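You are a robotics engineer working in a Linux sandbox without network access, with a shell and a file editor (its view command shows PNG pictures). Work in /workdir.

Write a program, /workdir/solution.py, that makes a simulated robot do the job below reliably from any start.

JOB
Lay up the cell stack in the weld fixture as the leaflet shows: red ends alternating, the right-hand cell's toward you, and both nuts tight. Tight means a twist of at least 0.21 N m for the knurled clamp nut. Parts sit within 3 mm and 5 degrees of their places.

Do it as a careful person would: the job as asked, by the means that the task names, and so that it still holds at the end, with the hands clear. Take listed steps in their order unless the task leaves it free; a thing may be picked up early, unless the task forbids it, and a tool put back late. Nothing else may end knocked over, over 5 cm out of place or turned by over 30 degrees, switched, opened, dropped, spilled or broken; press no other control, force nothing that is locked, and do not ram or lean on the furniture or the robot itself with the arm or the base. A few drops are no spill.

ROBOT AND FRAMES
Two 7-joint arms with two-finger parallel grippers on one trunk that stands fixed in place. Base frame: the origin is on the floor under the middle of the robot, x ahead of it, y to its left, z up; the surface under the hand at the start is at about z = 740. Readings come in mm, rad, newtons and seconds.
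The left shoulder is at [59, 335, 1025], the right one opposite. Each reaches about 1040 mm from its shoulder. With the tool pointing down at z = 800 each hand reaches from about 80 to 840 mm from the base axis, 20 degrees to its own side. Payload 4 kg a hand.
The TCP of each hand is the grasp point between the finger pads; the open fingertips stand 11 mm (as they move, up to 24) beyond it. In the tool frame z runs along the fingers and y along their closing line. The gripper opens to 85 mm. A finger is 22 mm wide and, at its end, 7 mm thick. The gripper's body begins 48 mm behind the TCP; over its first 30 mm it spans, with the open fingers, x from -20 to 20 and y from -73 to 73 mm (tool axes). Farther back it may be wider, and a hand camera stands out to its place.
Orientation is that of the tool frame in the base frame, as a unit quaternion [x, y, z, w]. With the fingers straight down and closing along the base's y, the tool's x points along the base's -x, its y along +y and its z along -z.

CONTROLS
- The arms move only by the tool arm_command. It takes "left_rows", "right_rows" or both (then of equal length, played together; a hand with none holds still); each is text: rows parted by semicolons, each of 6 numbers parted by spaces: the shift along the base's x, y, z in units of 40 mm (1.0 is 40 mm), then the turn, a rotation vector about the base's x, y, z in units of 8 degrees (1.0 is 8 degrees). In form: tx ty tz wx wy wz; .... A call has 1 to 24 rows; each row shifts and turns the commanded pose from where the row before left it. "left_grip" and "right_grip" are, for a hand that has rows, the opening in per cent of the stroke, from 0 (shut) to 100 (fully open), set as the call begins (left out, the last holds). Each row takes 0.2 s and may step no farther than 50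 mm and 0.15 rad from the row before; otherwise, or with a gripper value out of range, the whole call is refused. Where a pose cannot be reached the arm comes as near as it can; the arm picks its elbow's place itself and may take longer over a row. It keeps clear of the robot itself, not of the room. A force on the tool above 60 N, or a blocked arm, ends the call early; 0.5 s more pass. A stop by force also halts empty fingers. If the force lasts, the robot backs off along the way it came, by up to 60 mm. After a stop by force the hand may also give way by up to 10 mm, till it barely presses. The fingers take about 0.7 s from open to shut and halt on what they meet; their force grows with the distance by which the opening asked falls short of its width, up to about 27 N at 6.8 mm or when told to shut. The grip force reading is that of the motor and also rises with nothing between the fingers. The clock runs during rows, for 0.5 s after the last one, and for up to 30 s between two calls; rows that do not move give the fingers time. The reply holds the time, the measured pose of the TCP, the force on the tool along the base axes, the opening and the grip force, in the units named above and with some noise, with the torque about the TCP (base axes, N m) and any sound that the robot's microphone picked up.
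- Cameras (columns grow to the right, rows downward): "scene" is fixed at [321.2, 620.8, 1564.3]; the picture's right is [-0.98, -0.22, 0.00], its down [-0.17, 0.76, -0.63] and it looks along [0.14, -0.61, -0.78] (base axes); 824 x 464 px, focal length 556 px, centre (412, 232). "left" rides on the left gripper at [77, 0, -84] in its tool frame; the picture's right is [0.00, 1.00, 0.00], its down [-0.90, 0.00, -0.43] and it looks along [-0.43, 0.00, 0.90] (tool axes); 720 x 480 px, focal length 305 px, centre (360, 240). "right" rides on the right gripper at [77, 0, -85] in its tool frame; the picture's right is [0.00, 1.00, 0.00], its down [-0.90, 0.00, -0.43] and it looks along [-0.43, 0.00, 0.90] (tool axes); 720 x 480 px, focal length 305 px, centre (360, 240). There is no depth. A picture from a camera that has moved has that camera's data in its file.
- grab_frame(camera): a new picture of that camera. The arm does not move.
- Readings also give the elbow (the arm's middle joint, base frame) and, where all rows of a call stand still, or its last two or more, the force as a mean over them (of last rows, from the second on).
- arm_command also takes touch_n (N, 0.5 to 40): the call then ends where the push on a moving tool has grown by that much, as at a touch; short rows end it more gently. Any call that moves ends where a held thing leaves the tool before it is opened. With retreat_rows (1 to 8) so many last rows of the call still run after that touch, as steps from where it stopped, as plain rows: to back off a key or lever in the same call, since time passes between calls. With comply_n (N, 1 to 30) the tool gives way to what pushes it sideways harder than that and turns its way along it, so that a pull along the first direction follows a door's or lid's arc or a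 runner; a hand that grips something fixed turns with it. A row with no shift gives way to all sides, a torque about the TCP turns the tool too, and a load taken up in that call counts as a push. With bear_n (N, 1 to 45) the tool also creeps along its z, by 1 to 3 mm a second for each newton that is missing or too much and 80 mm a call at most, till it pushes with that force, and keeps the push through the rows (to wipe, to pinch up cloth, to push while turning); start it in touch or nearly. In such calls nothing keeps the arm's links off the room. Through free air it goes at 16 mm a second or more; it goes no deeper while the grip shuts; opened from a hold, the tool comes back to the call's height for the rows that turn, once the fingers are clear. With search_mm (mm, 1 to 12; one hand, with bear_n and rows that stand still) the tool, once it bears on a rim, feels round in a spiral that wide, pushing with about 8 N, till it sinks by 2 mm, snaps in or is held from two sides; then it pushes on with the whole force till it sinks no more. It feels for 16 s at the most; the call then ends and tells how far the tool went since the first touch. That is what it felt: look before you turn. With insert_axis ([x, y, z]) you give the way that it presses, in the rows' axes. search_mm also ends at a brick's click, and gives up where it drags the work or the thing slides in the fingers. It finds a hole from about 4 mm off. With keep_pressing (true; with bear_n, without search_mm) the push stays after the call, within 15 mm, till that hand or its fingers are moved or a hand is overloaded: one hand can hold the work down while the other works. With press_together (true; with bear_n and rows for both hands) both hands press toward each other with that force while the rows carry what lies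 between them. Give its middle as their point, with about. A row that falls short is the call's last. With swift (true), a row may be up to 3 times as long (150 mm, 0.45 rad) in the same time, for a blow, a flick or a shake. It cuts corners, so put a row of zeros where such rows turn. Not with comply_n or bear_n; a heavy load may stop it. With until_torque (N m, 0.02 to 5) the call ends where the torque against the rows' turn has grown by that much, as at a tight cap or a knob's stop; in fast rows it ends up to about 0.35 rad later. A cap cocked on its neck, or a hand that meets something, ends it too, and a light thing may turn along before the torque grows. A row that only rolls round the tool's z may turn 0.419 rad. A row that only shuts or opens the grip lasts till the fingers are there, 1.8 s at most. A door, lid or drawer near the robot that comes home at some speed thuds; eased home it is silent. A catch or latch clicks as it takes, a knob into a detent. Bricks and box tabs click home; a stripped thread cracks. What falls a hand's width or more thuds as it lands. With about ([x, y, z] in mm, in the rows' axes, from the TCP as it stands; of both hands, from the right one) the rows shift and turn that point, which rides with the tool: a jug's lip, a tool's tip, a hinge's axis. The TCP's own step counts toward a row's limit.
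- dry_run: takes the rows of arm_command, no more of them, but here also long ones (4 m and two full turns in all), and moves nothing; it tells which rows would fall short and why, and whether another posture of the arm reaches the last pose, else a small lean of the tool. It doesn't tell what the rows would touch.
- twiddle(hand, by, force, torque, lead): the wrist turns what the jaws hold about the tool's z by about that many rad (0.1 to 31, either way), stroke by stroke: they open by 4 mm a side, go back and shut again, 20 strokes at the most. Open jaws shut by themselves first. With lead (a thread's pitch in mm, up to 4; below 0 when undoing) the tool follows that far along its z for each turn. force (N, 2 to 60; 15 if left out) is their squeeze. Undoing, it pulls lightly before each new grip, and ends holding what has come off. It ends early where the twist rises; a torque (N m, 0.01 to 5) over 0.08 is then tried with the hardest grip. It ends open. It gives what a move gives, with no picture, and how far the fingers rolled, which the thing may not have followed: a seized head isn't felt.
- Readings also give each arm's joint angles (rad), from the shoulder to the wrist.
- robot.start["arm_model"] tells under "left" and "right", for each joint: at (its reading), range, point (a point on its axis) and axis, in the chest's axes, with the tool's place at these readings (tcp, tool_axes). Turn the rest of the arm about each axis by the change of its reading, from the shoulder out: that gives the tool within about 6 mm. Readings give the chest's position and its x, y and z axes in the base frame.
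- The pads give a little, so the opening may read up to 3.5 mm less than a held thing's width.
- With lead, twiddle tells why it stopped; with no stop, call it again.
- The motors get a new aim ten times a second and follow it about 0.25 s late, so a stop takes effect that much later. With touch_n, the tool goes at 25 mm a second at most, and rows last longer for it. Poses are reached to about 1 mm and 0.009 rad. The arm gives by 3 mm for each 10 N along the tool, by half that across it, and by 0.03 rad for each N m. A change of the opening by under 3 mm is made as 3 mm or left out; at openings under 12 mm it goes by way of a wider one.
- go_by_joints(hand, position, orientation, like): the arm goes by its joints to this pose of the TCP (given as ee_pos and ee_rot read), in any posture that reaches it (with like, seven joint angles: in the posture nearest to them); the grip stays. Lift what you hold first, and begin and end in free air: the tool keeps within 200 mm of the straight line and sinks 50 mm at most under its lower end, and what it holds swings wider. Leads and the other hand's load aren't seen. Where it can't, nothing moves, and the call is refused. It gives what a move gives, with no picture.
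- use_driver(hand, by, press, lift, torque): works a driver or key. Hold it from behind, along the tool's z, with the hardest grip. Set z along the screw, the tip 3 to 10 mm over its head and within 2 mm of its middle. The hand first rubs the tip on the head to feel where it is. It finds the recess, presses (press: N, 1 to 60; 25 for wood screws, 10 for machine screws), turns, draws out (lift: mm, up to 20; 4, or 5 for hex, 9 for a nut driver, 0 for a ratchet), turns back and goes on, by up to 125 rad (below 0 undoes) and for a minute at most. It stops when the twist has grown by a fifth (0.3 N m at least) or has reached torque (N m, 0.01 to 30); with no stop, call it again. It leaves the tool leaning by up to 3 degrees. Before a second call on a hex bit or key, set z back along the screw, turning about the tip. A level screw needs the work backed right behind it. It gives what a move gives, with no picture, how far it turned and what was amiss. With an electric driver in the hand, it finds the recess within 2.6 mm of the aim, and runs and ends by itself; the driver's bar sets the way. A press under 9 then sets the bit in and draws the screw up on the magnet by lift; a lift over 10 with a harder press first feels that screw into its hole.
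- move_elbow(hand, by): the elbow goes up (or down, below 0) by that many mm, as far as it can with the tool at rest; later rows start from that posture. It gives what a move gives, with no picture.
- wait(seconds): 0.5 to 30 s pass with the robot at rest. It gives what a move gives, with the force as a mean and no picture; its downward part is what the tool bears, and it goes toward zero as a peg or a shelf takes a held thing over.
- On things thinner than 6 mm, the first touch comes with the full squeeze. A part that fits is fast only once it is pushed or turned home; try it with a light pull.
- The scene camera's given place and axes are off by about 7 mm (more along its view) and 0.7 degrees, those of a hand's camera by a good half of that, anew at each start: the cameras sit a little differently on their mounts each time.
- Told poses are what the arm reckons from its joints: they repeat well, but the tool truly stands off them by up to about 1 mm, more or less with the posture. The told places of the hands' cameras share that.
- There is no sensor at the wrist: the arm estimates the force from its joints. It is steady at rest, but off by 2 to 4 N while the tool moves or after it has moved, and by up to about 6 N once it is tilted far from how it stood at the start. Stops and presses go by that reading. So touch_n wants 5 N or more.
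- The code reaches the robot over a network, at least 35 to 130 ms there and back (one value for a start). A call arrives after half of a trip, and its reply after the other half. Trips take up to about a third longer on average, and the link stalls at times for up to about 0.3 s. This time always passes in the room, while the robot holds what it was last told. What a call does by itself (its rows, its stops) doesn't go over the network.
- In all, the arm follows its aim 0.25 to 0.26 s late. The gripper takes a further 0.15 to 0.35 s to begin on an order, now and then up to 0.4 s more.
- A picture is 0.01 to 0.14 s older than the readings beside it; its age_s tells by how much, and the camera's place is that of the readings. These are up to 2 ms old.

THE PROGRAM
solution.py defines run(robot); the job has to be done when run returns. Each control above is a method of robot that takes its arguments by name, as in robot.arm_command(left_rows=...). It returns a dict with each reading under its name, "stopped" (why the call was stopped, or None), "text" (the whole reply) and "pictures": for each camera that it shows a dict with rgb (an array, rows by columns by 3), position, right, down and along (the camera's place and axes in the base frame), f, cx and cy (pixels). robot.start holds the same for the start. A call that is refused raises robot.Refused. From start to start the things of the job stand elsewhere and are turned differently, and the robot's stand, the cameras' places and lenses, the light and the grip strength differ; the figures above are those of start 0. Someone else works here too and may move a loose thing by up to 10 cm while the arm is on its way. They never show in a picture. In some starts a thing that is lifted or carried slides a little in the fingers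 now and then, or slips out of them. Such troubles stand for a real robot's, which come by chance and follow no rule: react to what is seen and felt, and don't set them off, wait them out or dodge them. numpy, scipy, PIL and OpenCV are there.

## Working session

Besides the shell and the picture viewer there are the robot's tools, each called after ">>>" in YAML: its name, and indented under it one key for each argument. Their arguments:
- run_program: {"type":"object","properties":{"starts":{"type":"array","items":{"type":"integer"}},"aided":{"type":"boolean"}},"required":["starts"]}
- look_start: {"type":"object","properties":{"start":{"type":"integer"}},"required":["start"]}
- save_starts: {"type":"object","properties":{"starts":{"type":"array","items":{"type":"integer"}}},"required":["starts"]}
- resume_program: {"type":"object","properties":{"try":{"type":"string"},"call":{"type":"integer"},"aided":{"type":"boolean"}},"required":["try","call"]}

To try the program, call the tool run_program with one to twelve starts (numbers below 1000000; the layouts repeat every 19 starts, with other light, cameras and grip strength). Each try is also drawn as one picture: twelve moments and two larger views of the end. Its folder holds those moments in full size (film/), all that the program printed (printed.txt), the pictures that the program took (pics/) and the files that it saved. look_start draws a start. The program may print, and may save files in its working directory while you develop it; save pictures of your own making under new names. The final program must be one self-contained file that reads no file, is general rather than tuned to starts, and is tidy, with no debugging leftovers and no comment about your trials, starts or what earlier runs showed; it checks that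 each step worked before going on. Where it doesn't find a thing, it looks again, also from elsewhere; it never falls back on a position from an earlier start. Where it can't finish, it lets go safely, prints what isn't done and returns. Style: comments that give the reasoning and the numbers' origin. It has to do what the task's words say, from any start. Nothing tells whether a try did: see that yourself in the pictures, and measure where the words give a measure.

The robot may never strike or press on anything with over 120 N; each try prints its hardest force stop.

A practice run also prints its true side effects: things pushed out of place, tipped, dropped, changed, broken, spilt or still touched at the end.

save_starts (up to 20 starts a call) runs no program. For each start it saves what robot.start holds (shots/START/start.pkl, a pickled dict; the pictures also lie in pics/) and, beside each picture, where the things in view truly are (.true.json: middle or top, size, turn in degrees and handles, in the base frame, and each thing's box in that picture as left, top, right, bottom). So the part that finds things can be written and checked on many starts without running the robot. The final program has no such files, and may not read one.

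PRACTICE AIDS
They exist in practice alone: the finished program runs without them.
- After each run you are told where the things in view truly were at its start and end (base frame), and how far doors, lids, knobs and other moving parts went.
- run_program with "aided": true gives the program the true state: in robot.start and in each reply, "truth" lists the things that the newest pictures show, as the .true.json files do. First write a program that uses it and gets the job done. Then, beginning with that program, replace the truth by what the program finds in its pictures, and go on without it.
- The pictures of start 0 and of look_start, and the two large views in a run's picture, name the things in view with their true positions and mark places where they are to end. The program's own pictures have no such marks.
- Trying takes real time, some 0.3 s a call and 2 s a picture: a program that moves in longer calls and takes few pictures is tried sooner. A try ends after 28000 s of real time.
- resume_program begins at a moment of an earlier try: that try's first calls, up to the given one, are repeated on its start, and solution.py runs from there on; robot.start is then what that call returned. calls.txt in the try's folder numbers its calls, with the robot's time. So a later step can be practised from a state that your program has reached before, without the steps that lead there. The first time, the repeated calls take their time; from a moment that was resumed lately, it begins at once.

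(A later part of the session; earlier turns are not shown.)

```bash
cd /workdir/dev; cat p10_core.py p20_shape.py p50_hand.py
```

```text
import contextlib
import copy
import functools
import itertools
import math

import cv2
import numpy as np
from scipy.spatial.transform import Rotation

X, Y, Z = np.eye(3)


# ---------------------------------------------------------------- poses (4 x 4, mm)

def pose(at=(0, 0, 0), yaw=0.0, pitch=0.0, roll=0.0):
    """A pose from a place and angles in degrees about z, then the new y, then the new x."""
    T = np.eye(4)
    T[:3, :3] = Rotation.from_euler('ZYX', [yaw, pitch, roll], degrees=True).as_matrix()
    T[:3, 3] = at
    return T


def nudge(six):
    """A small pose from a shift (mm) and a rotation vector (degrees)."""
    T = np.eye(4)
    T[:3, :3] = cv2.Rodrigues(np.radians(np.array(six[3:6], float)))[0]
    T[:3, 3] = six[:3]
    return T


def inv(T):
    out = np.eye(4)
    out[:3, :3] = T[:3, :3].T
    out[:3, 3] = -T[:3, :3].T @ T[:3, 3]
    return out


def carry(T, points):
    return np.asarray(points, float) @ T[:3, :3].T + T[:3, 3]


def shifted(T, by):
    """The pose moved along the base axes."""
    out = T.copy()
    out[:3, 3] += by
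    return out


def turn_of(T):
    """The rotation vector of a pose, in degrees."""
    return Rotation.from_matrix(T[:3, :3]).as_rotvec(degrees=True)


def yaw_of(T):
    return math.degrees(math.atan2(-T[0, 1], T[1, 1]))


def tilt_of(T):
    return math.degrees(math.acos(np.clip(T[2, 2], -1, 1)))


def wrap(angle, period=360.0):
    return (angle + period / 2) % period - period / 2


def norm(v):
    return float(np.linalg.norm(v))


def unit(v):
    return np.asarray(v, float) / norm(v)


# ---------------------------------------------------------------- shapes and edge fitting

class Shape:
    """The edges of a thing that show in pictures, and the solids that hide things behind it."""

    def __init__(self, step=3.0):
        self.step = step
        self.bevel = 0.2                    # how far (mm) an edge may seem to be off, as it is rounded
        self.rows = np.zeros((0, 4, 3))     # point, tangent, normals of the two faces
        self.lines = np.zeros(0, int)       # the number of the edge that each row is on
        self.boxes = []                     # (low corner, high corner)
        self.rods = []                      # upright: (x, y, radius, z0, z1, outline shows)

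    def _add(self, points, tangents, face_a, face_b):
        parts = np.broadcast_arrays(points, tangents, face_a, face_b)
        self.lines = np.r_[self.lines, np.full(len(points), len(self.rows))]
        self.rows = np.concatenate([self.rows, np.stack(parts, 1)])

    def edge(self, a, b, face_a, face_b):
        a, b = np.array(a, float), np.array(b, float)
        count = max(3, round(norm(b - a) / self.step))
        along = (np.arange(count)[:, None] + 1) / (count + 1)
        self._add(a + along * (b - a), unit(b - a), face_a, face_b)

    def frame(self, x, y, z, half_x, half_y, face=Z):
        """The outline of a level rectangle that is seen from one side only."""
        for s in (-1, 1):
            self.edge((x - half_x, y + s * half_y, z), (x + half_x, y + s * half_y, z), face, face)
            self.edge((x + s * half_x, y - half_y, z), (x + s * half_x, y + half_y, z), face, face)

    def ring(self, x, y, z, radius, face=Z):
        a = np.linspace(0, 2 * np.pi, max(12, round(6.3 * radius / self.step)), endpoint=False)
        out = np.stack([np.cos(a), np.sin(a), 0 * a], 1)
        for arc in np.array_split(out, 4):
            self._add(np.array([x, y, z]) + radius * arc, np.cross(Z, arc), face, face)

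    def solid(self, low, high):
        self.boxes.append((np.minimum(low, high).astype(float), np.maximum(low, high).astype(float)))

    def block(self, low, high):
        """A solid box with its twelve edges."""
        self.solid(low, high)
        ends, axes = np.array(self.boxes[-1]), np.eye(3)
        for i, j, k in ((0, 1, 2), (1, 2, 0), (2, 0, 1)):
            for sj, sk in itertools.product((0, 1), repeat=2):
                a, b = ends.copy()
                a[j] = b[j] = ends[sj, j]
                a[k] = b[k] = ends[sk, k]
                self.edge(a, b, axes[j] * (2 * sj - 1), axes[k] * (2 * sk - 1))

    def rod(self, x, y, radius, z0, z1, outline=True):
        self.rods.append((x, y, radius, z0, z1, outline))

    def facing(self, eye):
        """Points, tangents and numbers of the edges that face an eye, all in the shape's frame."""
        points, tangents, face_a, face_b = self.rows.transpose(1, 0, 2)
        to_eye = eye - points
        keep = ((to_eye * face_a).sum(1) > 0) | ((to_eye * face_b).sum(1) > 0)
        points, tangents, lines = [points[keep]], [tangents[keep]], [self.lines[keep]]
        for x, y, radius, z0, z1, outline in self.rods:
            far = math.hypot(eye[0] - x, eye[1] - y)
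            if outline and far > 2 * radius:
                z = np.arange(z0 + 2, z1 - 1, self.step)
                for side in (-1, 1):
                    a = math.atan2(eye[1] - y, eye[0] - x) + side * math.acos(radius / far)
                    points.append(np.c_[x + radius * math.cos(a) + 0 * z, y + radius * math.sin(a) + 0 * z, z])
                    tangents.append(np.tile(Z, (len(z), 1)))
                    lines.append(np.full(len(z), len(self.rows) + len(lines)))
        return np.concatenate(points), np.concatenate(tangents), np.concatenate(lines)

    def meets(self, eye, ray, grow):
        """After how many of its lengths each ray from the eye meets the solids, grown by so many mm."""
        ray = np.where(np.abs(ray) < 1e-9, 1e-9, ray)
        spans = []
        for low, high in self.boxes:
            a, b = (low - grow - eye) / ray, (high + grow - eye) / ray
            spans.append((np.minimum(a, b).max(1), np.maximum(a, b).min(1)))
        for x, y, radius, z0, z1, _ in self.rods:
            off, flat = eye[:2] - (x, y), (ray[:, :2] ** 2).sum(1)
            mid = -(ray[:, :2] @ off) / flat
            half = np.sqrt(np.maximum(mid ** 2 - (off @ off - (radius + grow) ** 2) / flat, 0))
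            a, b = (z0 - grow - eye[2]) / ray[:, 2], (z1 + grow - eye[2]) / ray[:, 2]
            spans.append((np.maximum(mid - half, np.minimum(a, b)), np.minimum(mid + half, np.maximum(a, b))))
        hits = [np.where(np.maximum(start, 0) < end, start, np.inf) for start, end in spans]
        return np.min(hits + [np.full(len(ray), np.inf)], 0)

    def hides(self, eye, points, grow):
        """Which points lie behind the solids, seen from the eye."""
        ray = points - eye
        return self.meets(eye, ray, grow) < 1 - (1.0 + 2 * max(grow, 0)) / np.linalg.norm(ray, axis=1)


def solids(placed):
    """The solids of some (shape, pose) pairs as boxes: middles, axes (as rows), half sizes."""
    boxes = [(T, np.array(low), np.array(high)) for shape, T in placed for low, high in shape.boxes
             + [((x - r, y - r, z0), (x + r, y + r, z1)) for x, y, r, z0, z1, _ in shape.rods]]
    return (np.array([carry(T, (low + high) / 2) for T, low, high in boxes]),
            np.array([T[:3, :3].T for T, _, _ in boxes]),
            np.array([(high - low) / 2 for _, low, high in boxes]))


def moved(boxes, T):
    return carry(T, boxes[0]), boxes[1] @ T[:3, :3].T, boxes[2]


def bounds(boxes):
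    """The low and high corners of the upright box round each of the boxes."""
    half = (np.abs(boxes[1]) * boxes[2][..., None]).sum(1)
    return boxes[0] - half, boxes[0] + half


def gap(a, b, enough=40.0):
    """The least distance between two sets of boxes (below 0: they overlap), by the 15 axes
    along which a pair of boxes can be apart. It may come out short, never long."""
    (low_a, high_a), (low_b, high_b) = bounds(a), bounds(b)
    i, j = np.nonzero(np.maximum(low_a[:, None] - high_b, low_b - high_a[:, None]).max(2) < enough)
    across = np.cross(a[1][i, :, None], b[1][j, None]).reshape(-1, 9, 3)
    axes = np.concatenate([a[1][i], b[1][j], across / (np.linalg.norm(across, axis=2, keepdims=True) + 1e-9)], 1)
    apart = np.abs(axes @ (b[0][j] - a[0][i])[..., None])[..., 0]
    for boxes, k in ((a, i), (b, j)):
        apart -= (np.abs(axes @ boxes[1][k].transpose(0, 2, 1)) * boxes[2][k, None]).sum(2)
    return apart.max(1).min(initial=enough)


class Edges:
    """The edges in one picture that may belong to a shape: the three strongest steps of
    colour on a short line across each of its visible edge points."""

    def __init__(self, view, shape, T, reach, others=()):
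        eye = view.camera[:3, 3]
        local_eye = carry(inv(T), eye)
        points, tangents, lines = shape.facing(local_eye)
        world = carry(T, points)
        keep = view.shows(world, 3) & ~shape.hides(local_eye, points, -0.3)
        for other, where in others:
            back = inv(where)
            keep[keep] = ~other.hides(carry(back, eye), carry(back, world[keep]), 0.8)
        world, self.points = world[keep], points[keep]
        # The points of one edge share an error: 0.3 px of blur, and that of its bevel.
        shared = 0.3 ** 2 + (shape.bevel * view.f / np.linalg.norm(world - eye, axis=1)) ** 2
        self.weights = 1 / (0.7 ** 2 + shared * np.bincount(lines[keep])[lines[keep]])
        start = view.project(world)
        along = view.project(world + 0.5 * tangents[keep] @ T[:3, :3].T) - start
        along /= np.maximum(np.linalg.norm(along, axis=1, keepdims=True), 1e-9)
        self.normals = along[:, ::-1] * (1, -1)
        self.found = self.strength = np.zeros((0, 3))
        if not len(start):
            return
        # Half-pixel steps across the edge, averaged over 3 px along it against the grain.
        across = np.arange(-reach - 1.5, reach + 1.6, 0.5)
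        line = start[:, None] + across[:, None] * self.normals[:, None]
        profile = sum(view.sample(line + s * along[:, None]) for s in (-1.2, 0, 1.2)) / 3
        slope = np.linalg.norm(profile[:, 2:] - profile[:, :-2], axis=2)
        left, mid, right = slope[:, :-2], slope[:, 1:-1], slope[:, 2:]
        peaks = np.where((mid >= left) & (mid > right), mid, 0)
        place = across[2:-2] + 0.25 * (left - right) / np.minimum(left - 2 * mid + right, -1e-6)
        best = np.argsort(-peaks, axis=1)[:, :3]
        peaks = np.take_along_axis(peaks, best, 1)
        # A sharpened picture rings beside each edge, so weak steps next to strong ones count little.
        self.strength = peaks ** 2 / (peaks ** 2 + 8 ** 2 + (0.4 * peaks[:, :1]) ** 2)
        self.found = np.take_along_axis(place, best, 1) + (start * self.normals).sum(1)[:, None]

    def across(self, view, T):
        return (view.project(carry(T, self.points)) * self.normals).sum(1)

    def met(self, view, T):
        """How well each edge point lies on a step in the picture, from 0 to 1."""
        miss = self.found - self.across(view, T)[:, None]
        return (self.strength * np.exp(-0.5 * (miss / 0.8) ** 2)).max(1, initial=0)


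def fit(scene, spread, reaches, start=None):
    """Finds the numbers x for which scene(x), a list of (view, shape, pose, what may hide it),
    lies on the pictures' edges. spread tells how far each number may be from 0, and reaches how
    many pixels are searched in each round. Gives x and, for each entry, how well each of its
    visible edge points is met (0 to 1)."""
    spread = np.array(spread, float)
    x = np.zeros(len(spread)) if start is None else np.array(start, float)
    for reach in reaches:
        edges = [Edges(view, shape, T, reach, others) for view, shape, T, others in scene(x)]

        def across(numbers):
            return np.concatenate([e.across(view, T) for e, (view, _, T, _) in zip(edges, scene(numbers))])

        found = np.concatenate([e.found for e in edges])
        strength = np.concatenate([e.strength for e in edges])
        weights = np.concatenate([e.weights for e in edges])
        base = across(x)
        slopes = np.stack([(across(x + d) - base) / 0.01 for d in 0.01 * np.eye(len(x))], 1)
        step = np.zeros(len(x))
        # Each point is drawn to the steps near it; "near" narrows as the fit closes in.
        for width in np.geomspace(0.6 * reach, max(0.6, 0.2 * reach), 8):
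            miss = found - (base + slopes @ step)[:, None]
            like = strength * np.exp(-0.5 * (miss / width) ** 2)
            share = like / (like.sum(1, keepdims=True) + 0.15)
            weight, pull = share.sum(1) * weights, (share * miss).sum(1) * weights
            step += np.linalg.solve(slopes.T @ (slopes * weight[:, None]) + np.diag(spread ** -2),
                                    slopes.T @ pull - (x + step) / spread ** 2)
        x = x + step
    return x, [e.met(view, T) for e, (view, _, T, _) in zip(edges, scene(x))]


# ---------------------------------------------------------------- the arms

class Trouble(Exception):
    """A step did not work out as it should."""


DOWN = pose(pitch=180)
UPPER_ARM, FOREARM, WRIST = 421.0, 314.0, 309.5     # shoulder, elbow, wrist, TCP (from arm_model)
ARM = UPPER_ARM + FOREARM - 15                      # the elbow is never quite straight
OPEN = 85.0
CLEAR_Z = BENCH_Z + 150     # 20 mm over the studs and the finished stack


def stance(numbers):
    """A tool pose from its place, its lean (a level rotation vector) and its turn, in degrees."""
    return nudge([*numbers[:5], 0]) @ pose(yaw=numbers[5]) @ DOWN


class Hand:
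    """One arm. Its aim is kept in the frame of its own camera's pictures, so that what is seen
    can be commanded directly, whatever the told poses are off by."""

    def __init__(self, robot, side):
        self.robot, self.side = robot, side
        self.sign = 1 if side == 'left' else -1
        self.shoulder = np.array([59, 335 * self.sign, 1025.0])
        # The last joint's range lies nearly all on one side of the start's turn, mirrored.
        self.mid_yaw = 140.0 * self.sign
        self.errors = np.zeros(12)          # see View.correct
        self.told_error = np.zeros(3)
        self.far_x = math.inf               # it crosses the bench no farther out than this
        self.load = self.hold = None        # the thing it holds, and the tool's pose in that thing's frame
        self.held_width = 0.0
        self.note(robot.start)
        self.aim = self.tool

    def note(self, reply):
        self.reply = reply
        self.width = reply[self.side + '_width']
        self.force = np.array(reply[self.side + '_wrist_force'], float)

    @property
    def tool(self):
        """The measured pose of the TCP."""
        T = pose(self.reply[self.side + '_ee_pos'] + self.told_error)
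        T[:3, :3] = Rotation.from_quat(self.reply[self.side + '_ee_rot']).as_matrix()
        return T

    def numbers(self, T):
        """The inverse of stance, with the turn counted within the last joint's range."""
        axis = np.cross(-Z, T[:3, 2])
        lean = axis / max(norm(axis), 1e-9) * math.degrees(math.atan2(norm(axis), -T[2, 2]))
        yaw = yaw_of(nudge([0, 0, 0, *-lean]) @ T)
        return np.array([*T[:3, 3], *lean[:2], self.mid_yaw + wrap(yaw - self.mid_yaw)])

    def slack(self, T, mass=0.0):
        """By how many mm a tool pose is within the arm's length and, with a load of so many kg,
        within its strength: the shoulder stalls at a moment of about 3500 kg mm, toward which the
        arm's own 4.2 kg count at the wrist (three quarters) and at the TCP."""
        tool = T[:3, 3] - self.shoulder
        wrist = tool - WRIST * T[:3, 2]
        moment = 3.13 * norm(wrist[:2]) + (1.04 + mass) * norm(tool[:2])
        return min(ARM - norm(wrist), (3400 - moment) / 4.2)

    def turn_left(self, T):
        """About how many degrees the last joint is from the nearer end of its range, with the
        elbow straight up. Its turn is that of the forearm as seen along the tool."""
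        wrist = T[:3, 3] - WRIST * T[:3, 2] - self.shoulder
        way, far = unit(wrist), norm(wrist)
        along = (UPPER_ARM ** 2 - FOREARM ** 2 + far ** 2) / (2 * far)
        elbow = along * way + math.sqrt(max(UPPER_ARM ** 2 - along ** 2, 0)) * unit(Z - way * way[2])
        x, y, _ = (wrist - elbow) @ T[:3, :3]
        return 167.5 - abs(wrap(self.sign * math.degrees(math.atan2(-y, -x)) - 167.5))

    def in_reach(self, T, about, mass=0.0, most=60):
        """The pose leant about a point, wrist toward the shoulder, till the arm is long enough."""
        axis = unit(np.cross(T[:3, 2], about - self.shoulder))
        for lean in range(most + 1):
            leant = nudge([*about, *axis * lean]) @ shifted(T, -about)
            if self.slack(leant, mass) >= 0:
                break
        return leant

    def aloft(self, T):
        """The pose over T at which the fingers and their load clear all that is on the bench."""
        bulk = solids([(make_gripper(round(self.width)), np.eye(4))] + ([(self.load.kind, inv(self.hold))] if self.load else []))
        for _ in range(3):
            T = shifted(T, max(0, CLEAR_Z - bounds(moved(bulk, T))[0][:, 2].min()) * Z)
            T = self.in_reach(T, T[:3, 3], self.load.kind.mass if self.load else 0)
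        return T

    def path(self, goals, pace):
        """Poses, one for each row, from the aim through the goals. A leg starts and ends
        gently; a row is at most pace mm long, and turns by a fifth as many degrees."""
        poses = [self.aim]
        for goal in goals:
            a, b = self.numbers(poses[-1]), self.numbers(goal)
            length = max(norm(b[:3] - a[:3]), 5 * norm(b[3:] - a[3:])) / pace
            count = math.ceil(length) + (2 if length > 1.3 else 1)
            steps = np.minimum(np.minimum(np.arange(count), np.arange(count)[::-1]) + 1, 2)
            poses += [stance(a + (b - a) * share) for share in np.cumsum(steps) / steps.sum()]
        return poses

    @staticmethod
    def rows(poses):
        return ';'.join(' '.join('%.6f' % n for n in (*(b[:3, 3] - a[:3, 3]) / 40, *turn_of(b @ inv(a)) / 8))
                        for a, b in zip(poses, poses[1:]))

    def command(self, poses, width=None, **options):
        """Plays the poses as rows. Tells whether they ran to their end."""
        if width is not None:
            options[self.side + '_grip'] = float(np.clip(100 * width / OPEN, 0, 100))
        for i in range(0, len(poses) - 1, 24):
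            part = poses[i:i + 25]
            self.note(self.robot.arm_command(**{self.side + '_rows': self.rows(part)}, **options))
            self.aim = part[-1]
            if self.reply['stopped']:
                self.aim = self.tool
            if self.load and self.lost_load():
                raise Trouble('the %s slipped out of the fingers' % self.load.kind.name)
            if self.reply['stopped']:
                return False
        return True

    def lost_load(self):
        return self.width < self.held_width - 2

    def follow(self, poses, width=None):
        """Goes through free air, and checks that it got there."""
        if not self.command(poses, width):
            raise Trouble('the %s arm was stopped: %s' % (self.side, self.reply['stopped']))
        miss = inv(self.aim) @ self.tool
        if norm(miss[:3, 3]) > 8 or norm(turn_of(miss)) > 3:
            self.aim = self.tool
            raise Trouble('the %s arm fell short of its aim' % self.side)

    def move(self, goal, pace=30.0, width=None):
        self.follow(self.path([goal], pace), width)

    def travel(self, goal, width=None):
        """Goes up, across and down to a pose; the fingers change their opening up there."""
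        up, over = self.aloft(self.aim), self.aloft(goal)
        if norm(up - self.aim) > 1:
            self.move(up)
        way = [shifted(T, (self.far_x - T[0, 3]) * X) for T in (up, over) if T[0, 3] > self.far_x]
        if norm(over[:2, 3] - up[:2, 3]) < 120:
            way = []
        self.follow([self.aim] + [self.aloft(T) for T in self.path([*way, over], 33.0)[1:]], width)
        if norm(over - goal) > 1:
            self.move(goal)

    def feel(self, goal, force=7.0, pace=4.0):
        """Goes slowly toward a pose, and tells whether it touched something on the way."""
        return not self.command(self.path([goal], pace), touch_n=force)

    def grip(self, width):
        self.command([self.aim] * 2, width)

    def unwind(self):
        """Rolls the last joint back to the middle of its range, where its turn can't be mistaken."""
        turn = self.sign * math.degrees(self.reply[self.side + '_joint angles'][6])
        self.follow([pose(self.aim[:3, 3], yaw) @ shifted(self.aim, -self.aim[:3, 3])
                     for yaw in np.linspace(0, turn, int(abs(turn) / 7) + 2)])

    def allows(self, goals):
        """Asks the robot whether its joints can follow a way through these poses."""
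        poses = self.path(goals, 400.0)
        return 'fall short' not in self.robot.dry_run(**{self.side + '_rows': self.rows(poses[:25])})['text']

    def picture(self):
        view = View(self.robot.grab_frame(camera=self.side)['pictures'][self.side], self.width, self.errors)
        self.told_error = self.told_error + view.tool[:3, 3] - self.tool[:3, 3]
        self.aim = view.tool
        if self.load:
            self.load.pose = view.tool @ inv(self.hold)
        return view

    def overlooking(self, target, height, yaw, lean=0.0):
        """A pose from which the camera, so many mm above a point, has it in the open part of its
        picture, between the fingers and the near edge."""
        T = pose(yaw=yaw) @ pose(pitch=-lean) @ DOWN
        sight = T[:3, :3] @ MOUNT[:3, :3] @ (0, -0.2, 1)
        T = shifted(T, target + sight * height / sight[2] - T[:3, :3] @ MOUNT[:3, 3])
        return self.aloft(self.in_reach(T, target))
```

```bash
cd /workdir/dev; cat p30_kinds.py p40_view.py
```

```text
# ---------------------------------------------------------------- the things of the job
# Sizes in mm, measured by fitting these shapes to close pictures. Each thing's frame is under
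# the middle of its foot; in the finished stack its axes are the fixture's (x away from the
# robot, y to the left), or those turned by half a turn.

class Kind(Shape):
    """A sort of thing: its shape, and the patches of colour by which it is first spotted."""

    def __init__(self, name, count, height, period, step, colours):
        super().__init__(step)
        self.name, self.count, self.height, self.colours = name, count, height, colours
        self.period = period        # the turn (degrees) after which it looks the same; 0: round
        self.mass = 0.0             # kg, where it matters
        self.patches = []           # (colour, points); the search starts from the very first point
        self.skin = []              # (colour, point, normal) on all sides, to find it when it has fallen

    def paint(self, colour, xs, ys, z):
        self.patches.append((colour, np.array([(x, y, z) for x in xs for y in ys], float)))
        if colour in self.colours:
            self.skin += [(colour, point, Z) for point in self.patches[-1][1]]

    def paint_ring(self, colour, half_x, half_y, z):
        a = np.radians(np.arange(15, 360, 30))
        self.patches.append((colour, np.c_[half_x * np.cos(a), half_y * np.sin(a), z + 0 * a]))

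    def coat(self, colour, low, high, faces):
        """Skin along the rims of some of a box's faces, which are given by their normals."""
        low, high = np.array(low, float), np.array(high, float)
        for face in faces:
            lines = [[(a, b)[int(n > 0)]] if n else np.linspace(a + 2, b - 2, 2 + int((b - a) / 22))
                     for a, b, n in zip(low, high, face)]
            self.skin += [(colour, point, face) for point in np.array(list(itertools.product(*lines)))
                          if (np.minimum(point - low, high - point) < 2.1).sum() > 1]

    def coat_rod(self, colour, radius, z0, z1):
        for out in (pose(yaw=yaw)[:3, 0] for yaw in range(0, 360, 36)):
            self.skin += [(colour, radius * out + z * Z, out) for z in (z0 + 2, z1 - 2)]
            self.skin += [(colour, (radius - 2) * out + z * Z, face) for z, face in ((z0, -Z), (z1, Z))]


PITCH = 30.33           # of the cells and the separators' slots
PLATE_Y = 63.4          # the pressure plates' slots
STUD_Y = 96.0
TERMINAL_X = 55.0
FLOOR, COMB_TOP, STUD_TOP = 14.0, 62.0, 128.0


def make_fixture():
    kind = Kind('weld fixture', 1, STUD_TOP, 180, 3.0, ('slate', 'cream', 'pale'))
    kind.frame(0, 0, 12.2, 96.9, 116.9)
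    kind.solid((-96.9, -116.9, 0), (96.9, 116.9, 12.2))
    for a in (-1, 1):
        # The combs' walls are upright to 58.3; above that their teeth are chamfered.
        kind.solid((a * 74.8, -80, 0), (a * 92, 80, 58.3))
        kind.solid((a * 77.3, -78, 58.3), (a * 89.5, 78, COMB_TOP))
        kind.edge((a * 92, -80, 58.3), (a * 92, 80, 58.3), a * X, a * X)
        kind.edge((a * 92, -80, FLOOR), (a * 92, 80, FLOOR), a * X, a * X)
        for b in (-1, 1):
            kind.ring(a * 86, b * 106, 14.35, 3.7)
            kind.edge((a * 74.8, b * 80, 58.3), (a * 92, b * 80, 58.3), Z, b * Y)
            kind.edge((a * 92, b * 80, FLOOR), (a * 92, b * 80, 58.3), a * X, b * Y)
            for tooth in ((2, PITCH - 2), (PITCH + 2, 59), (68, 80)):
                for z in (FLOOR, 58.3):
                    kind.edge(*[(a * 74.8, b * y, z) for y in tooth], -a * X, -a * X)
                for y in tooth:
                    kind.edge((a * 74.8, b * y, FLOOR), (a * 74.8, b * y, 58.3), -a * X, -a * X)
        kind.rod(0, a * STUD_Y, 7, FLOOR, 104)
        kind.rod(0, a * STUD_Y, 4, 104, STUD_TOP)
        kind.ring(0, a * STUD_Y, 104, 7)
        kind.ring(0, a * STUD_Y, STUD_TOP, 3.3)
    for a in (-1, 1):
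        kind.paint('cream', (a * 84,), (15, -15, 45, -45, 74, -74), COMB_TOP)
        kind.paint('slate', (-75, -55, -35, 35, 55, 75), (a * 109,), FLOOR)
        kind.paint('no slate', (-70, -45, 45, 70), (a * 124,), FLOOR)
    kind.paint('slate', (-30, 0, 30), (-50, 0, 50), FLOOR)
    return kind


def make_leaflet():
    """An A3 tent card, 424 wide, that leans back by 30 degrees from its foot line."""
    kind = Kind('leaflet', 1, 260, 360, 6.0, ('grey', 'dark', 'blue', 'red', 'yellow', 'metal'))
    for z in range(0, 260, 20):
        kind.solid((0.577 * z, -215, z), (200, 215, z + 20))
    return kind


RACK_FLOOR = 5.0


def make_rack(name, half_x, half_y, height, slots):
    """Two rows of teeth on a base. slots: for each its y, its half width and the kind it takes."""
    kind = Kind(name, 1, height, 180, 3.0, ('dark',))
    kind.slots = slots
    kind.frame(0, 0, RACK_FLOOR, half_x, half_y)
    kind.solid((-half_x, -half_y, 0), (half_x, half_y, RACK_FLOOR))
    walls = [-half_y] + [y + a * half for y, half, _ in slots for a in (-1, 1)] + [half_y]
    for a, y0, y1 in ((a, *tooth) for a in (-1, 1) for tooth in zip(walls[::2], walls[1::2])):
        kind.block((a * 37.3, y0, RACK_FLOOR), (a * 52.8, y1, height))
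        kind.solid((a * 39, y0 + 1.5, height), (a * 51, y1 - 1.5, height + 2.7))        # the chamfered top
    return kind


def make_sheet(name, count, thickness, height, colour, face_colour):
    kind = Kind(name, count, height, 180, 2.0, (face_colour,))
    kind.bevel = 0.5
    kind.block((-80, -thickness / 2, 0), (80, thickness / 2, height))
    kind.coat(face_colour, *kind.boxes[0], (Y, -Y))
    # Only the top edge spans the whole length when it is seen from above.
    for a in (-1, 1):
        kind.paint(colour, (a * 73, a * 77), (0,), height)
        kind.paint('no ' + colour, (a * 85, a * 90), (0,), height)
    kind.paint(colour, np.arange(-60, 61, 20), (0,), height)
    return kind


def make_cell():
    """Its x points to the red end."""
    kind = Kind('cell', 4, 91, 360, 2.0, ('blue', 'pale', 'red', 'dark'))
    kind.mass = 0.72
    kind.block((-73.8, -13, 0), (73.8, 13, 91))
    kind.coat('blue', *kind.boxes[0], (X, -X, Y, -Y, -Z))
    kind.frame(0, 0, 91.6, 10.2, 5.1)                   # the vent
    for a, colour in ((1, 'red'), (-1, 'dark')):
        kind.frame(a * TERMINAL_X, 0, 94.2, 10, 8.6)
        kind.solid((a * 45, -8.6, 91), (a * 65, 8.6, 94.2))
        kind.edge((a * 24.15, -12, 91), (a * 24.15, 12, 91), Z, Z)
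        kind.paint(colour, (a * 28, a * 40.5, a * 69.5), (-8, 8), 91)
        kind.paint('pale', (a * 51, a * 59), (-4, 4), 94.2)
    kind.paint('pale', (-19, -8, 8, 19), (-8, 0, 8), 91)
    return kind


def make_carrier():
    kind = Kind('busbar carrier', 1, 25, 360, 2.5, ('dark', 'red'))
    kind.coat('dark', (-74, -66, 0), (74, 66, 8), (Z, -Z))
    kind.coat('dark', (-14.7, -110, 0), (14.7, 110, 8), (Z, -Z))
    kind.solid((-74, -66, 0), (74, 66, 8))
    kind.solid((-14.7, -110, 0), (14.7, 110, 8))
    kind.solid((-11, -50, 8), (11, 50, 22.7))
    kind.solid((-9.1, -50, 22.7), (9.1, 50, 24.6))
    kind.frame(0, 0, 24.6, 9.1, 50)
    kind.frame(-30.5, -46.2, 8, 8.7, 12.15)             # the red label
    kind.frame(-TERMINAL_X, 0, 8, 13.15, 27.15)
    kind.paint('red', (-36, -25), (-54.5, -38), 8)
    kind.paint('dark', (-4, 4), (-40, -15, 15, 40), 25)
    kind.paint('dark', (-28, 32), (-25, 0, 25), 8)
    for a in (-1, 1):
        kind.edge((a * 74, -66, 8), (a * 74, 66, 8), Z, Z)
        kind.edge((-14.7, a * 110, 8), (14.7, a * 110, 8), Z, Z)
        kind.ring(0, a * STUD_Y, 8, 4.55)
        for b in (-1, 1):
            kind.edge((b * 14.7, a * 66, 8), (b * 74, a * 66, 8), Z, Z)
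            kind.edge((b * 14.7, a * 66, 8), (b * 14.7, a * 110, 8), Z, Z)
        kind.frame(TERMINAL_X, a * PITCH, 8, 13.15, 27.15)
        kind.frame(-TERMINAL_X, a * 1.5 * PITCH, 8, 13.15, 11.7)
        kind.paint('dark', (-10, 10), (a * 78, a * 104), 8)
        kind.paint('bench', (a * TERMINAL_X,), (-45, -15, 15, 45), 4)
    return kind


def make_nut():
    kind = Kind('clamp nut', 2, 15.5, 0, 1.5, ('brass',))
    for z, face in ((15, Z), (0.5, -Z)):
        kind.ring(0, 0, z, 14.65, face)
        kind.ring(0, 0, z, 4.4, face)
    kind.rod(0, 0, 14.5, 0, 15)
    kind.coat_rod('brass', 14, 0, 15)
    kind.paint_ring('brass', 10, 10, 15)
    kind.paint_ring('no brass', 25, 25, 10)
    kind.paint_ring('bench', 27, 27, 8)
    return kind


def make_lug(name, colour):
    kind = Kind(name, 1, 22.2, 180, 1.2, (colour, 'metal'))
    kind.frame(0, 0, 2, 12, 10.5)
    kind.frame(0, 0, 0, 12, 10.5, -Z)
    kind.solid((-12, -10.5, 0), (12, 10.5, 2))
    kind.coat('metal', *kind.boxes[0], (-Z,))
    kind.rod(0, 0, 7.75, 2, 20.3)
    kind.coat_rod(colour, 7.5, 3, 20.3)
    kind.ring(0, 0, 20.3, 7.75)
    kind.ring(0, 0, 22.2, 4)
    kind.paint_ring(colour, 6.2, 6.2, 19)
    kind.paint('metal', (0,), (0,), 22.2)
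    kind.paint('metal', (-9.5, 9.5), (-8, 8), 2)
    kind.paint_ring('bench', 24, 24, 6)
    return kind


def make_bridge():
    kind = Kind('bridge busbar', 3, 20, 180, 1.5, ('orange', 'metal'))
    kind.frame(0, 0, 2.5, 12, 26)
    kind.frame(0, 0, 0, 12, 26, -Z)
    kind.solid((-12, -26, 0), (12, 26, 2.4))
    kind.coat('metal', *kind.boxes[0], (-Z,))
    kind.block((-12, -7.9, 2.5), (12, 7.9, 17.8))
    kind.coat('orange', *kind.boxes[1], (X, -X, Y, -Y))
    kind.paint('orange', (0, -8, 8), (0, -4, 4), 19)
    for a in (-1, 1):
        kind.paint('metal', (-8, 0, 8), (a * 17, a * 23), 2.5)
    kind.paint_ring('bench', 24, 38, 5)
    return kind


FIXTURE, LEAFLET = make_fixture(), make_leaflet()
SEPARATOR = make_sheet('separator', 3, 3, 80, 'yellow', 'yellow')
PLATE = make_sheet('pressure plate', 2, 7.6, 83.5, 'pale', 'grey')
CELL, CARRIER, NUT, BRIDGE = make_cell(), make_carrier(), make_nut(), make_bridge()
RED_LUG, BLACK_LUG = make_lug('red pole lug', 'red'), make_lug('black pole lug', 'dark')
SHEETS, LUGS, BUSBARS = (SEPARATOR, PLATE), (RED_LUG, BLACK_LUG), (BRIDGE, RED_LUG, BLACK_LUG)
PARTS = (CELL, CARRIER, SEPARATOR, PLATE, BRIDGE, NUT, RED_LUG, BLACK_LUG)      # large ones first
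RACKS = (make_rack('sheet rack', 75, 100, 30, [(y, 5, PLATE) if abs(y) == 80 else (y, 2.3, SEPARATOR) for y in range(-80, 81, 40)]),
         make_rack('cell rack', 80, 116, 21, [(y, 14.25, CELL) for y in range(-87, 88, 58)]))


def fingertip(width):
    """How far the fingertips stand beyond the TCP: the fingers swing on links 57 mm long."""
    return math.sqrt(57.15 ** 2 - (36.6 - (85 - width) / 2) ** 2) - 32.9


def make_fingers(width):
    """The fingers and their links at an opening, in the tool frame."""
    shape, tip, half = Shape(2.0), fingertip(width), width / 2
    shape.solid((-20, -40, -90), (20, 40, -52))
    for a in (-1, 1):
        for half_x, y0, y1, z0, z1 in ((11, half, half + 7.5, tip - 7, tip),
                                       (11, half, half + 12, tip - 41, tip - 7),
                                       (13.5, half, half + 21, tip - 46, tip - 41),
                                       (13.5, half, half + 31, tip - 62, tip - 46),
                                       (18, half / 2, 62 + width / 7, -100, tip - 58)):
            shape.solid((-half_x, a * y0, z0), (half_x, a * y1, z1))
    return shape


@functools.lru_cache(64)
def make_gripper(width):
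    """The fingers with the gripper's body, the camera and the wrist."""
    shape = make_fingers(width)
    shape.solid((-55, -45, -130), (45, 45, -80))
    shape.solid((60, -25, -125), (102, 25, -80))
    shape.solid((-55, -55, -310), (88, 55, -125))
    return shape


def make_open_pads():
    """The edges of the open fingers that show their place to the hand's own camera."""
    shape = Shape(1.0)
    for a in (-1, 1):
        shape.edge((-11, a * 42.55, -24), (-11, a * 42.55, 8), -a * Y, -a * Y)
        shape.edge((-8, a * 42.55, 11), (8, a * 42.55, 11), -a * Y, -a * Y)
        shape.edge((11, a * 43.9, -26.5), (11, a * 48.8, -26.5), X, X)
        for y in (43.9, 48.8):
            shape.edge((11, a * y, -26.5), (11, a * y, 7), X, X)
    return shape


# ---------------------------------------------------------------- pictures

BENCH_Z = 740.0

# The hand camera in the tool frame, as the task gives it.
MOUNT = pose((76.85, 0, -84.55), pitch=-25.48) @ pose(yaw=90)

# Ranges of log(red / green), log(blue / green) and log(brightest / 128), taken from samples
# of each material in pictures whose light is evened out on the green bench mat.
COLOURS = {'bench': ((-0.45, -0.12), (-0.33, -0.04), (-0.8, 0.5)),
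           'slate': ((-0.55, -0.05), (0.0, 0.45), (-0.8, 0.8)),
           'cream': ((-0.06, 0.2), (-0.3, 0.08), (0.05, 9)),
           'pale': ((-0.12, 0.18), (-0.2, 0.18), (-0.2, 9)),
           'grey': ((-0.19, 0.18), (-0.18, 0.22), (-0.6, 9)),
           'blue': ((-9, -0.35), (0.28, 9), (-9, 9)),
           'dark': ((-0.15, 0.25), (-0.2, 0.28), (-9, 0.0)),
           'red': ((0.35, 9), (-0.2, 9), (-9, 9)),
           'orange': ((0.28, 9), (-9, -0.3), (-9, 9)),
           'yellow': ((-0.1, 0.32), (-9, -0.25), (-9, 9)),
           'brass': ((-0.08, 0.28), (-1.3, 0.0), (-0.4, 9)),
           'metal': ((-0.06, 0.85), (-1.3, 0.0), (-0.4, 9))}


class View:
    """One picture of a hand's camera."""

    def __init__(self, picture, width, errors):
        self.f = picture['f']
        self.centre = np.array([picture['cx'], picture['cy']]) - 0.5
        self.told = pose(picture['position'])
        axes = np.transpose([picture['right'], picture['down'], picture['along']])
        self.told[:3, :3] = Rotation.from_matrix(axes).as_matrix()
        self.correct(errors)
        self.image = cv2.GaussianBlur(np.asarray(picture['rgb'], np.float32), (0, 0), 0.7)
        self.size = np.array(self.image.shape[1::-1])
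        self.maps = {}
        # The mat is the only green thing; scaling it to one value takes out exposure and cast.
        some = self.image[::4, ::4].reshape(-1, 3)
        mat = some[(some[:, 1] > 1.12 * some[:, 0]) & (some[:, 1] > 1.03 * some[:, 2]) & (some[:, 1] > 40)]
        if len(mat) > 200:
            self.image *= np.float32((100, 128, 108) / np.median(mat, 0))
        self.open = np.ones(self.image.shape[:2], np.uint8)
        for low, high in make_fingers(width).boxes:
            corners = self.project(carry(self.tool, list(itertools.product(*zip(low - 1, high + 1)))))
            cv2.fillConvexPoly(self.open, cv2.convexHull(np.round(corners).astype(np.int32)), 0)

    def correct(self, errors):
        """Takes in what the told figures are off by: the camera on its mount (6 numbers), the
        fingers (3) and the whole arm (3)."""
        told = shifted(self.told, errors[9:12])
        self.camera, self.tool = told @ nudge(errors[:6]), told @ inv(MOUNT) @ pose(errors[6:9])
        self.back = inv(self.camera)

    def project(self, points):
        seen = carry(self.back, points)
        return self.centre + self.f * seen[..., :2] / np.maximum(seen[..., 2:], 1)

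    def rays(self, pixels):
        """For each pixel, the step along its line of sight that goes 1 mm deeper into the picture."""
        return np.c_[(pixels - self.centre) / self.f, np.ones(len(pixels))] @ self.camera[:3, :3].T

    def on_plane(self, pixels, z):
        """Where the rays through these pixels meet a level plane."""
        rays = self.rays(pixels)
        return self.camera[:3, 3] + rays * (z - self.camera[2, 3]) / np.minimum(rays[:, 2:], -1e-3)

    def read(self, image, pixels, margin=0):
        """An image's values at these pixels, 0 outside of it."""
        inside = ((pixels >= margin) & (pixels <= self.size - 1 - margin)).all(-1)
        index = (np.where(inside[..., None], pixels, 0) + 0.5).astype(np.int32)
        return image[index[..., 1], index[..., 0]] * inside

    def shows(self, points, margin=0):
        """Which points are in the picture and not behind the fingers."""
        return self.read(self.open, self.project(points), margin) > 0

    def looks_down_on(self, points, degrees):
        """Which points are seen at no more than this angle from straight above."""
        ray = self.camera[:3, 3] - points
        return ray[..., 2] > np.linalg.norm(ray, axis=-1) * math.cos(math.radians(degrees))

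    def sample(self, pixels):
        pixels = pixels.astype(np.float32)
        return cv2.remap(self.image, pixels[..., 0], pixels[..., 1], cv2.INTER_CUBIC,
                         borderMode=cv2.BORDER_REPLICATE)

    def colour(self, name):
        """How well each pixel beside the fingers fits a colour, from 0 to 255; 'no red' is the
        opposite of 'red'."""
        if not self.maps:
            red, green, blue = cv2.split(np.log(self.image + 4))
            tones = (red - green, blue - green, np.maximum(np.maximum(red, green), blue) - math.log(132))
            for key, ranges in COLOURS.items():
                inside = [np.minimum(tone - low, high - tone) for tone, (low, high) in zip(tones, ranges)]
                self.maps[key] = np.uint8(255 * np.clip(0.5 + np.minimum.reduce(inside) / 0.08, 0, 1)) * self.open
        if name not in self.maps:
            self.maps[name] = (255 - self.maps[name[3:]]) * self.open
        return self.maps[name]


def colour_match(view, patches, places, turn):
    """How well the picture's colours fit a thing, turned by the pose `turn`, at each of these
    places: a product over its patches, in which one wrong patch leaves a quarter."""
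    score = np.ones(len(places))
    for colour, points in patches:
        left = np.flatnonzero(score > 0.4)
        pixels = view.project(places[left, None] + points @ turn[:3, :3].T)
        shown = view.read(view.open, pixels)
        fitting = view.read(view.colour(colour), pixels).sum(1) / 255
        # A patch that is out of sight counts as doubtful, not as wrong.
        score[left] *= (0.004 + (fitting + 0.003) / (shown.sum(1) + 0.01)) ** 0.25
    return score


def colour_at(view, kind, T, alone=False):
    """The same at one pose; alone: whatever lies round the thing."""
    patches = [patch for patch in kind.patches if not (alone and patch[0].startswith(('no ', 'bench')))]
    return colour_match(view, patches, T[None, :3, 3], T)[0]


def guesses(view, kind, z, yaws, most):
    """The likeliest upright poses of a thing with its foot at height z, by colour alone: each
    pixel of its first colour is taken for its first point, at each of the turns."""
    colour, anchor = kind.patches[0][0], kind.patches[0][1][0]
    radius = max(np.abs(points[:, :2]).max() for _, points in kind.patches)
    grain = 4.0 if kind.count == 1 and radius > 115 else 2.0
    rows, columns = np.nonzero(view.colour(colour) > 100)
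    spots = view.on_plane(np.c_[columns, rows], z + anchor[2])
    spots = spots[view.looks_down_on(spots, 65 if grain > 2 else 52)]
    spots = spots[np.unique(np.round(spots[:, :2] / grain) @ (1, 1e4), return_index=True)[1]]
    places, scores = [], []
    for yaw in yaws:
        places.append(spots - carry(pose(yaw=yaw), anchor))
        scores.append(colour_match(view, kind.patches, places[-1], pose(yaw=yaw)))
    places, scores, turns = np.concatenate(places), np.concatenate(scores), np.repeat(yaws, len(spots))
    found = []
    while len(found) < most and scores.max(initial=0) > 0.45:
        best = scores.argmax()
        off, turn = np.linalg.norm(places - places[best], axis=1), wrap(turns - turns[best], kind.period or 360)
        # Colours fit over a range of poses; its middle is the best guess.
        weight = np.exp((scores - scores[best]) / 0.02) * (off < 6 * grain) * (np.abs(turn) < 40)
        weight /= weight.sum()
        found.append((scores[best], pose(weight @ places, turns[best] + weight @ turn)))
        scores[off < 8 * grain] = 0
    return found
```

```bash
cd /workdir/dev; cat t34.py; echo ------; cat replay.py; echo ------; cat cv.py; echo -----; cat ed.py; echo ----; cat lib.py; ls ../runs | tail -30
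```

```text
from replay import *
import lib
def bench_of(s,drop=None):
    b=Bench()
    for n,T,loose,*_ in s['things']: b.things.append(Thing(KINDS[n],T,loose))
    b.bare=np.unpackbits(s['bare'])[:b.bare.size].reshape(b.bare.shape).astype(bool)
    return b
if __name__=='__main__':
  ims=[]; lib.VERBOSE=True
  for run,snap,ns,kind in (('020_start2',184,(160,162,164),SEPARATOR),('019_start10',229,(214,216,218),PLATE)):
    A,S=all_views(run); s=S[min(k for k in S if k>=snap)]; b=bench_of(s); b0=bench_of(S[min(S)])
    sv=[get_view(A,n) for n in sorted(A)[:16]]; t=time.time()
    for r in RACKS: b0.add_rack(r,sv); b.things.append(b0.things[-1])
    vs_=[get_view(A,n) for n in ns]; t1=time.time()
    sc,T=fallen_sighting(vs_,kind,b,b.things[0].pose[:3,3]+(45,-220,0),180); print(t1-t,time.time()-t1,sc)
    ims+=[overlay(v,[(kind,T,b.others())],2,30) for v in vs_]
  save('../v/m.png',grid(ims,3,.8))
------
# replays a recorded try offline with the program that ran it, and keeps the inputs of every fit
from lib import *
import lib,sys,io,contextlib
from PIL import Image
class End(BaseException): pass
class Replay:
    class Refused(Exception): pass
    def __init__(s,run,stop=None):
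        s.dir=f'{HERE}/../runs/{run}'; s.tape=pickle.load(open(s.dir+'/tape.pkl','rb')); s.i=0; s.stop=stop
        s.files=sorted((f for f in glob.glob(s.dir+'/pics/*.png') if not os.path.basename(f).startswith('000')),key=lambda f:int(os.path.basename(f).split('_')[0])); s.k=0
        s.start=s.tape[0][2]
        for c,p in s.start['pictures'].items(): p['file']=f'{s.dir}/pics/000_{c}.png'; p['rgb']=rgb(p['file'])
    def __getattr__(s,name):
        def call(**kw):
            s.i+=1
            if s.i>=len(s.tape) or (s.stop and s.i>s.stop): raise End()
            n,k,r=s.tape[s.i]
            if n!=name: print('DIVERGED at',s.i,n,name,file=sys.stderr); raise End()
            if isinstance(r,str): raise s.Refused(r)
            r=dict(r)
            if r.get('pictures'):
                r['pictures']={c:dict(p,rgb=rgb(s.files[s.k]),file=s.files[s.k]) for c,p in r['pictures'].items()}; s.k+=1
            return r
        return call
def rgb(f): return np.array(Image.open(f).convert('RGB'))
KINDS={k.name:k for k in (*PARTS,*RACKS,FIXTURE,LEAFLET)}
def replay(run,stop=None,current=False,quiet=True):
    ns={}; exec(compile(open(f'{HERE}/../solution.py' if current else f'{HERE}/../runs/{run}/solution.py').read(),'sol','exec'),ns); fits=[]
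    V=ns['View']; i0,c0,s0=V.__init__,V.correct,ns['settle']
    def init(s,p,w,e): s.raw=({k:v for k,v in p.items() if k!='rgb'},w); i0(s,p,w,e)
    def corr(s,e): s.err=np.array(e); c0(s,e)
    def settle(views,kind,T,spread,reach,others=(),about=None,**kw):
        out=s0(views,kind,T,spread,reach,others,about,**kw); by=sys._getframe(1).f_code.co_name
        if by=='best_fit': by=sys._getframe(2).f_code.co_name; by=sys._getframe(3).f_code.co_name if by=='refit' else by
        if by not in('<genexpr>','sightings'): fits.append(dict(call=ns['CALLS'][0],by=by,views=[(*v.raw,v.err) for v in views],kind=kind.name,T=T,out=out[0],score=out[1],others=[(k.name,P) for k,P in others],about=about,spread=spread,reach=reach))
        return out
    V.__init__,V.correct,ns['settle']=init,corr,settle
    job=ns['Job'](ns['Recorder'](Replay(run,stop)))
    with contextlib.redirect_stdout(io.StringIO() if quiet else sys.stdout):
        try: job.do()
        except End: pass
        except ns['Trouble'] as t: print('Trouble',t)
    return job,fits,ns
def fits(run):
    f=f'{HERE}/../runs/{run}/fits.pkl'
    if not os.path.exists(f): pickle.dump(replay(run)[1],open(f,'wb'))
    F=pickle.load(open(f,'rb'))
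    for f in F: f['run']=run; f['kind']=KINDS.get(f['kind']); f['others']=[(KINDS[k],P) for k,P in f['others'] if k in KINDS]
    return F
def files(run): return sorted((f for f in glob.glob(f'{HERE}/../runs/{run}/pics/*.png') if not os.path.basename(f).startswith('000')),key=lambda f:int(os.path.basename(f).split('_')[0]))
def view_of(run,p,w,e): return View(dict(p,rgb=rgb(p['file'] if 'n' not in p else files(run)[p['n']-1])),w,e)
def views(f): return [view_of(f['run'],*v) for v in f['views']]
def notes(run):
    N=pickle.load(open(f'{HERE}/../runs/{run}/notes.pkl','rb'))
    for n in N: n['run']=run; n['kind']=KINDS[n['kind']]
    return N
def grid(ims,cols,scale=1):
    im=vs(*[hs(*ims[i:i+cols]) for i in range(0,len(ims),cols)])
    return cv2.resize(im,None,fx=scale,fy=scale,interpolation=cv2.INTER_AREA) if scale!=1 else im
def all_views(run):
    """lazy: {file number: (side, meta, width, errors, my call number)}"""
    tape=pickle.load(open(f'{HERE}/../runs/{run}/tape.pkl','rb')); S=pickle.load(open(f'{HERE}/../runs/{run}/snaps.pkl','rb'))
    s=S[max(S)]; err=dict(zip(('right','left'),[h[0] for h in s['hands']])); fs=files(run); out={}; k=0; w={'left':85,'right':85}
    n=sum(1 for t in tape[1:] if isinstance(t[2],dict) and t[2].get('pictures')); k=len(fs)-n
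    for i,(name,kw,r) in enumerate(tape):
        if not isinstance(r,dict): continue
        for c in w: w[c]=r.get(c+'_width',w[c])
        if i and r.get('pictures'):
            for c,p in r['pictures'].items():
                if c!='scene': out[int(os.path.basename(fs[k]).split('_')[0])]=(c,dict(p,file=fs[k]),w[c],err[c],i,r.get('truth'))
                k+=1
    return out,S
def get_view(A,n): c,p,w,e,i,t=A[n]; v=View(dict(p,rgb=rgb(p['file'])),w,e); v.truth=t; return v
def things_of(s): return [(KINDS[n],T) for n,T,*_ in s['things']]
def triangulate(views,pixels):
    M=np.zeros((3,3)); b=np.zeros(3)
    for v,p in zip(views,pixels):
        d=unit(v.camera[:3,:3]@np.r_[(np.array(p)-v.centre)/v.f,1]); P=np.eye(3)-np.outer(d,d); M+=P; b+=P@v.camera[:3,3]
    return np.linalg.solve(M,b)
def ortho(v,T,z,xr,yr,s=4):
    """top view of the plane z in frame T; x up, y left"""
    xs=np.arange(xr[1],xr[0],-1/s); ys=np.arange(yr[1],yr[0],-1/s); P=np.stack(np.meshgrid(xs,ys,[z],indexing='ij'),-1)[:,:,0]
    im=np.clip(v.sample(v.project(carry(T,P))),0,255).astype(np.uint8).copy()
    for x in range(int(xr[0])//20*20+20,int(xr[1]),20): r=int((xr[1]-x)*s); cv2.line(im,(0,r),(8,r),(255,255,0)); cv2.putText(im,str(x),(10,r+4),0,.4,(255,255,0))
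    for y in range(int(yr[0])//20*20+20,int(yr[1]),20): c=int((yr[1]-y)*s); cv2.line(im,(c,0),(c,8),(255,255,0)); cv2.putText(im,str(y),(c-10,20),0,.4,(255,255,0))
    return im
------
# python3 cv.py run cols scale call... : pictures taken at (or just before) these calls of my log
from replay import *
import sys
run=sys.argv[1]; A,S=all_views(run); ims=[]
for c in map(int,sys.argv[4:]):
    n=max(k for k in A if A[k][4]<=c); v=get_view(A,n); im=np.ascontiguousarray(np.clip(v.image,0,255).astype(np.uint8)[::-1,::-1]); cv2.putText(im,'%d %s'%(A[n][4],A[n][0]),(5,20),0,.7,(255,255,0),2); ims.append(im)
save('../v/m.png',grid(ims,int(sys.argv[2]),float(sys.argv[3])))
-----
def edit(f,*pairs):
    s=open(f).read()
    for a,b in pairs:
        assert s.count(a)==1,(f,a,s.count(a))
        s=s.replace(a,b)
    open(f,'w').write(s)
----
import glob, os, pickle, json, time
HERE=os.path.dirname(os.path.abspath(__file__))
for f in sorted(glob.glob(HERE+'/p[0-9]*.py')): exec(compile(open(f).read(),f,'exec'))
np.set_printoptions(precision=2,suppress=True,linewidth=170)
def save(n,im): cv2.imwrite(n,np.ascontiguousarray(im[...,::-1]))
def vs(*ims):
    w=max(i.shape[1] for i in ims); return np.vstack([np.pad(i,((0,4),(0,w-i.shape[1]),(0,0))) for i in ims])
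def hs(*ims):
    w=max(i.shape[0] for i in ims); return np.hstack([np.pad(i,((0,w-i.shape[0]),(0,4),(0,0))) for i in ims])
def overlay(v,items,zoom=2,pad=None,mask=False):
    im=np.clip(v.image,0,255).astype(np.uint8)
    if mask: im[v.open==0]=im[v.open==0]//2+np.uint8([60,0,60])
    im=cv2.resize(im,None,fx=zoom,fy=zoom,interpolation=cv2.INTER_CUBIC); A=[np.zeros((0,2))]
    for shape,T,others in items:
        e=Edges(v,shape,T,2,others); uv=v.project(carry(T,e.points)); A.append(uv)
        met=(e.strength*np.exp(-.5*((e.found-e.across(v,T)[:,None])/.8)**2)).max(1,initial=0)
        for p,m in zip(uv,met): cv2.circle(im,tuple(np.round(((p+.5)*zoom-.5)*16).astype(int)),18,(0,255,0) if m>.4 else (255,0,255),-1,cv2.LINE_AA,4)
    A=np.concatenate(A)
    if pad is not None and len(A):
        lo=np.maximum(A.min(0)-pad,0).astype(int)*zoom; hi=(A.max(0)+pad).astype(int)*zoom; im=im[lo[1]:hi[1],lo[0]:hi[0]]
    return np.ascontiguousarray(im[::-1,::-1])
def shot(n):
    st=pickle.load(open(f'{HERE}/../shots/{n}/start.pkl','rb')); T={}
    for c in ('scene','left','right'):
        for t in json.load(open(f'{HERE}/../shots/{n}/pics/000_{c}.true.json'))['things']: T[(t['name'],tuple(t['centre']))]=t
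    px=[t['centre'] for t in T.values() if t['name']=='pressure plate']; F=np.array([px[0][0]-45,(px[0][1]+px[1][1])/2+261,740])
    return st,list(T.values()),F
018_start1
018_start2
018_start3
018_start4
018_start5
018_start7
019_start10
019_start11
019_start12
019_start13
019_start14
019_start15
019_start16
019_start17
019_start2
019_start4
019_start6
019_start8
020_start12
020_start13
020_start2
020_start4
020_start6
020_start8
022_start0
022_start14
022_start15
022_start16
022_start17
022_start9
```

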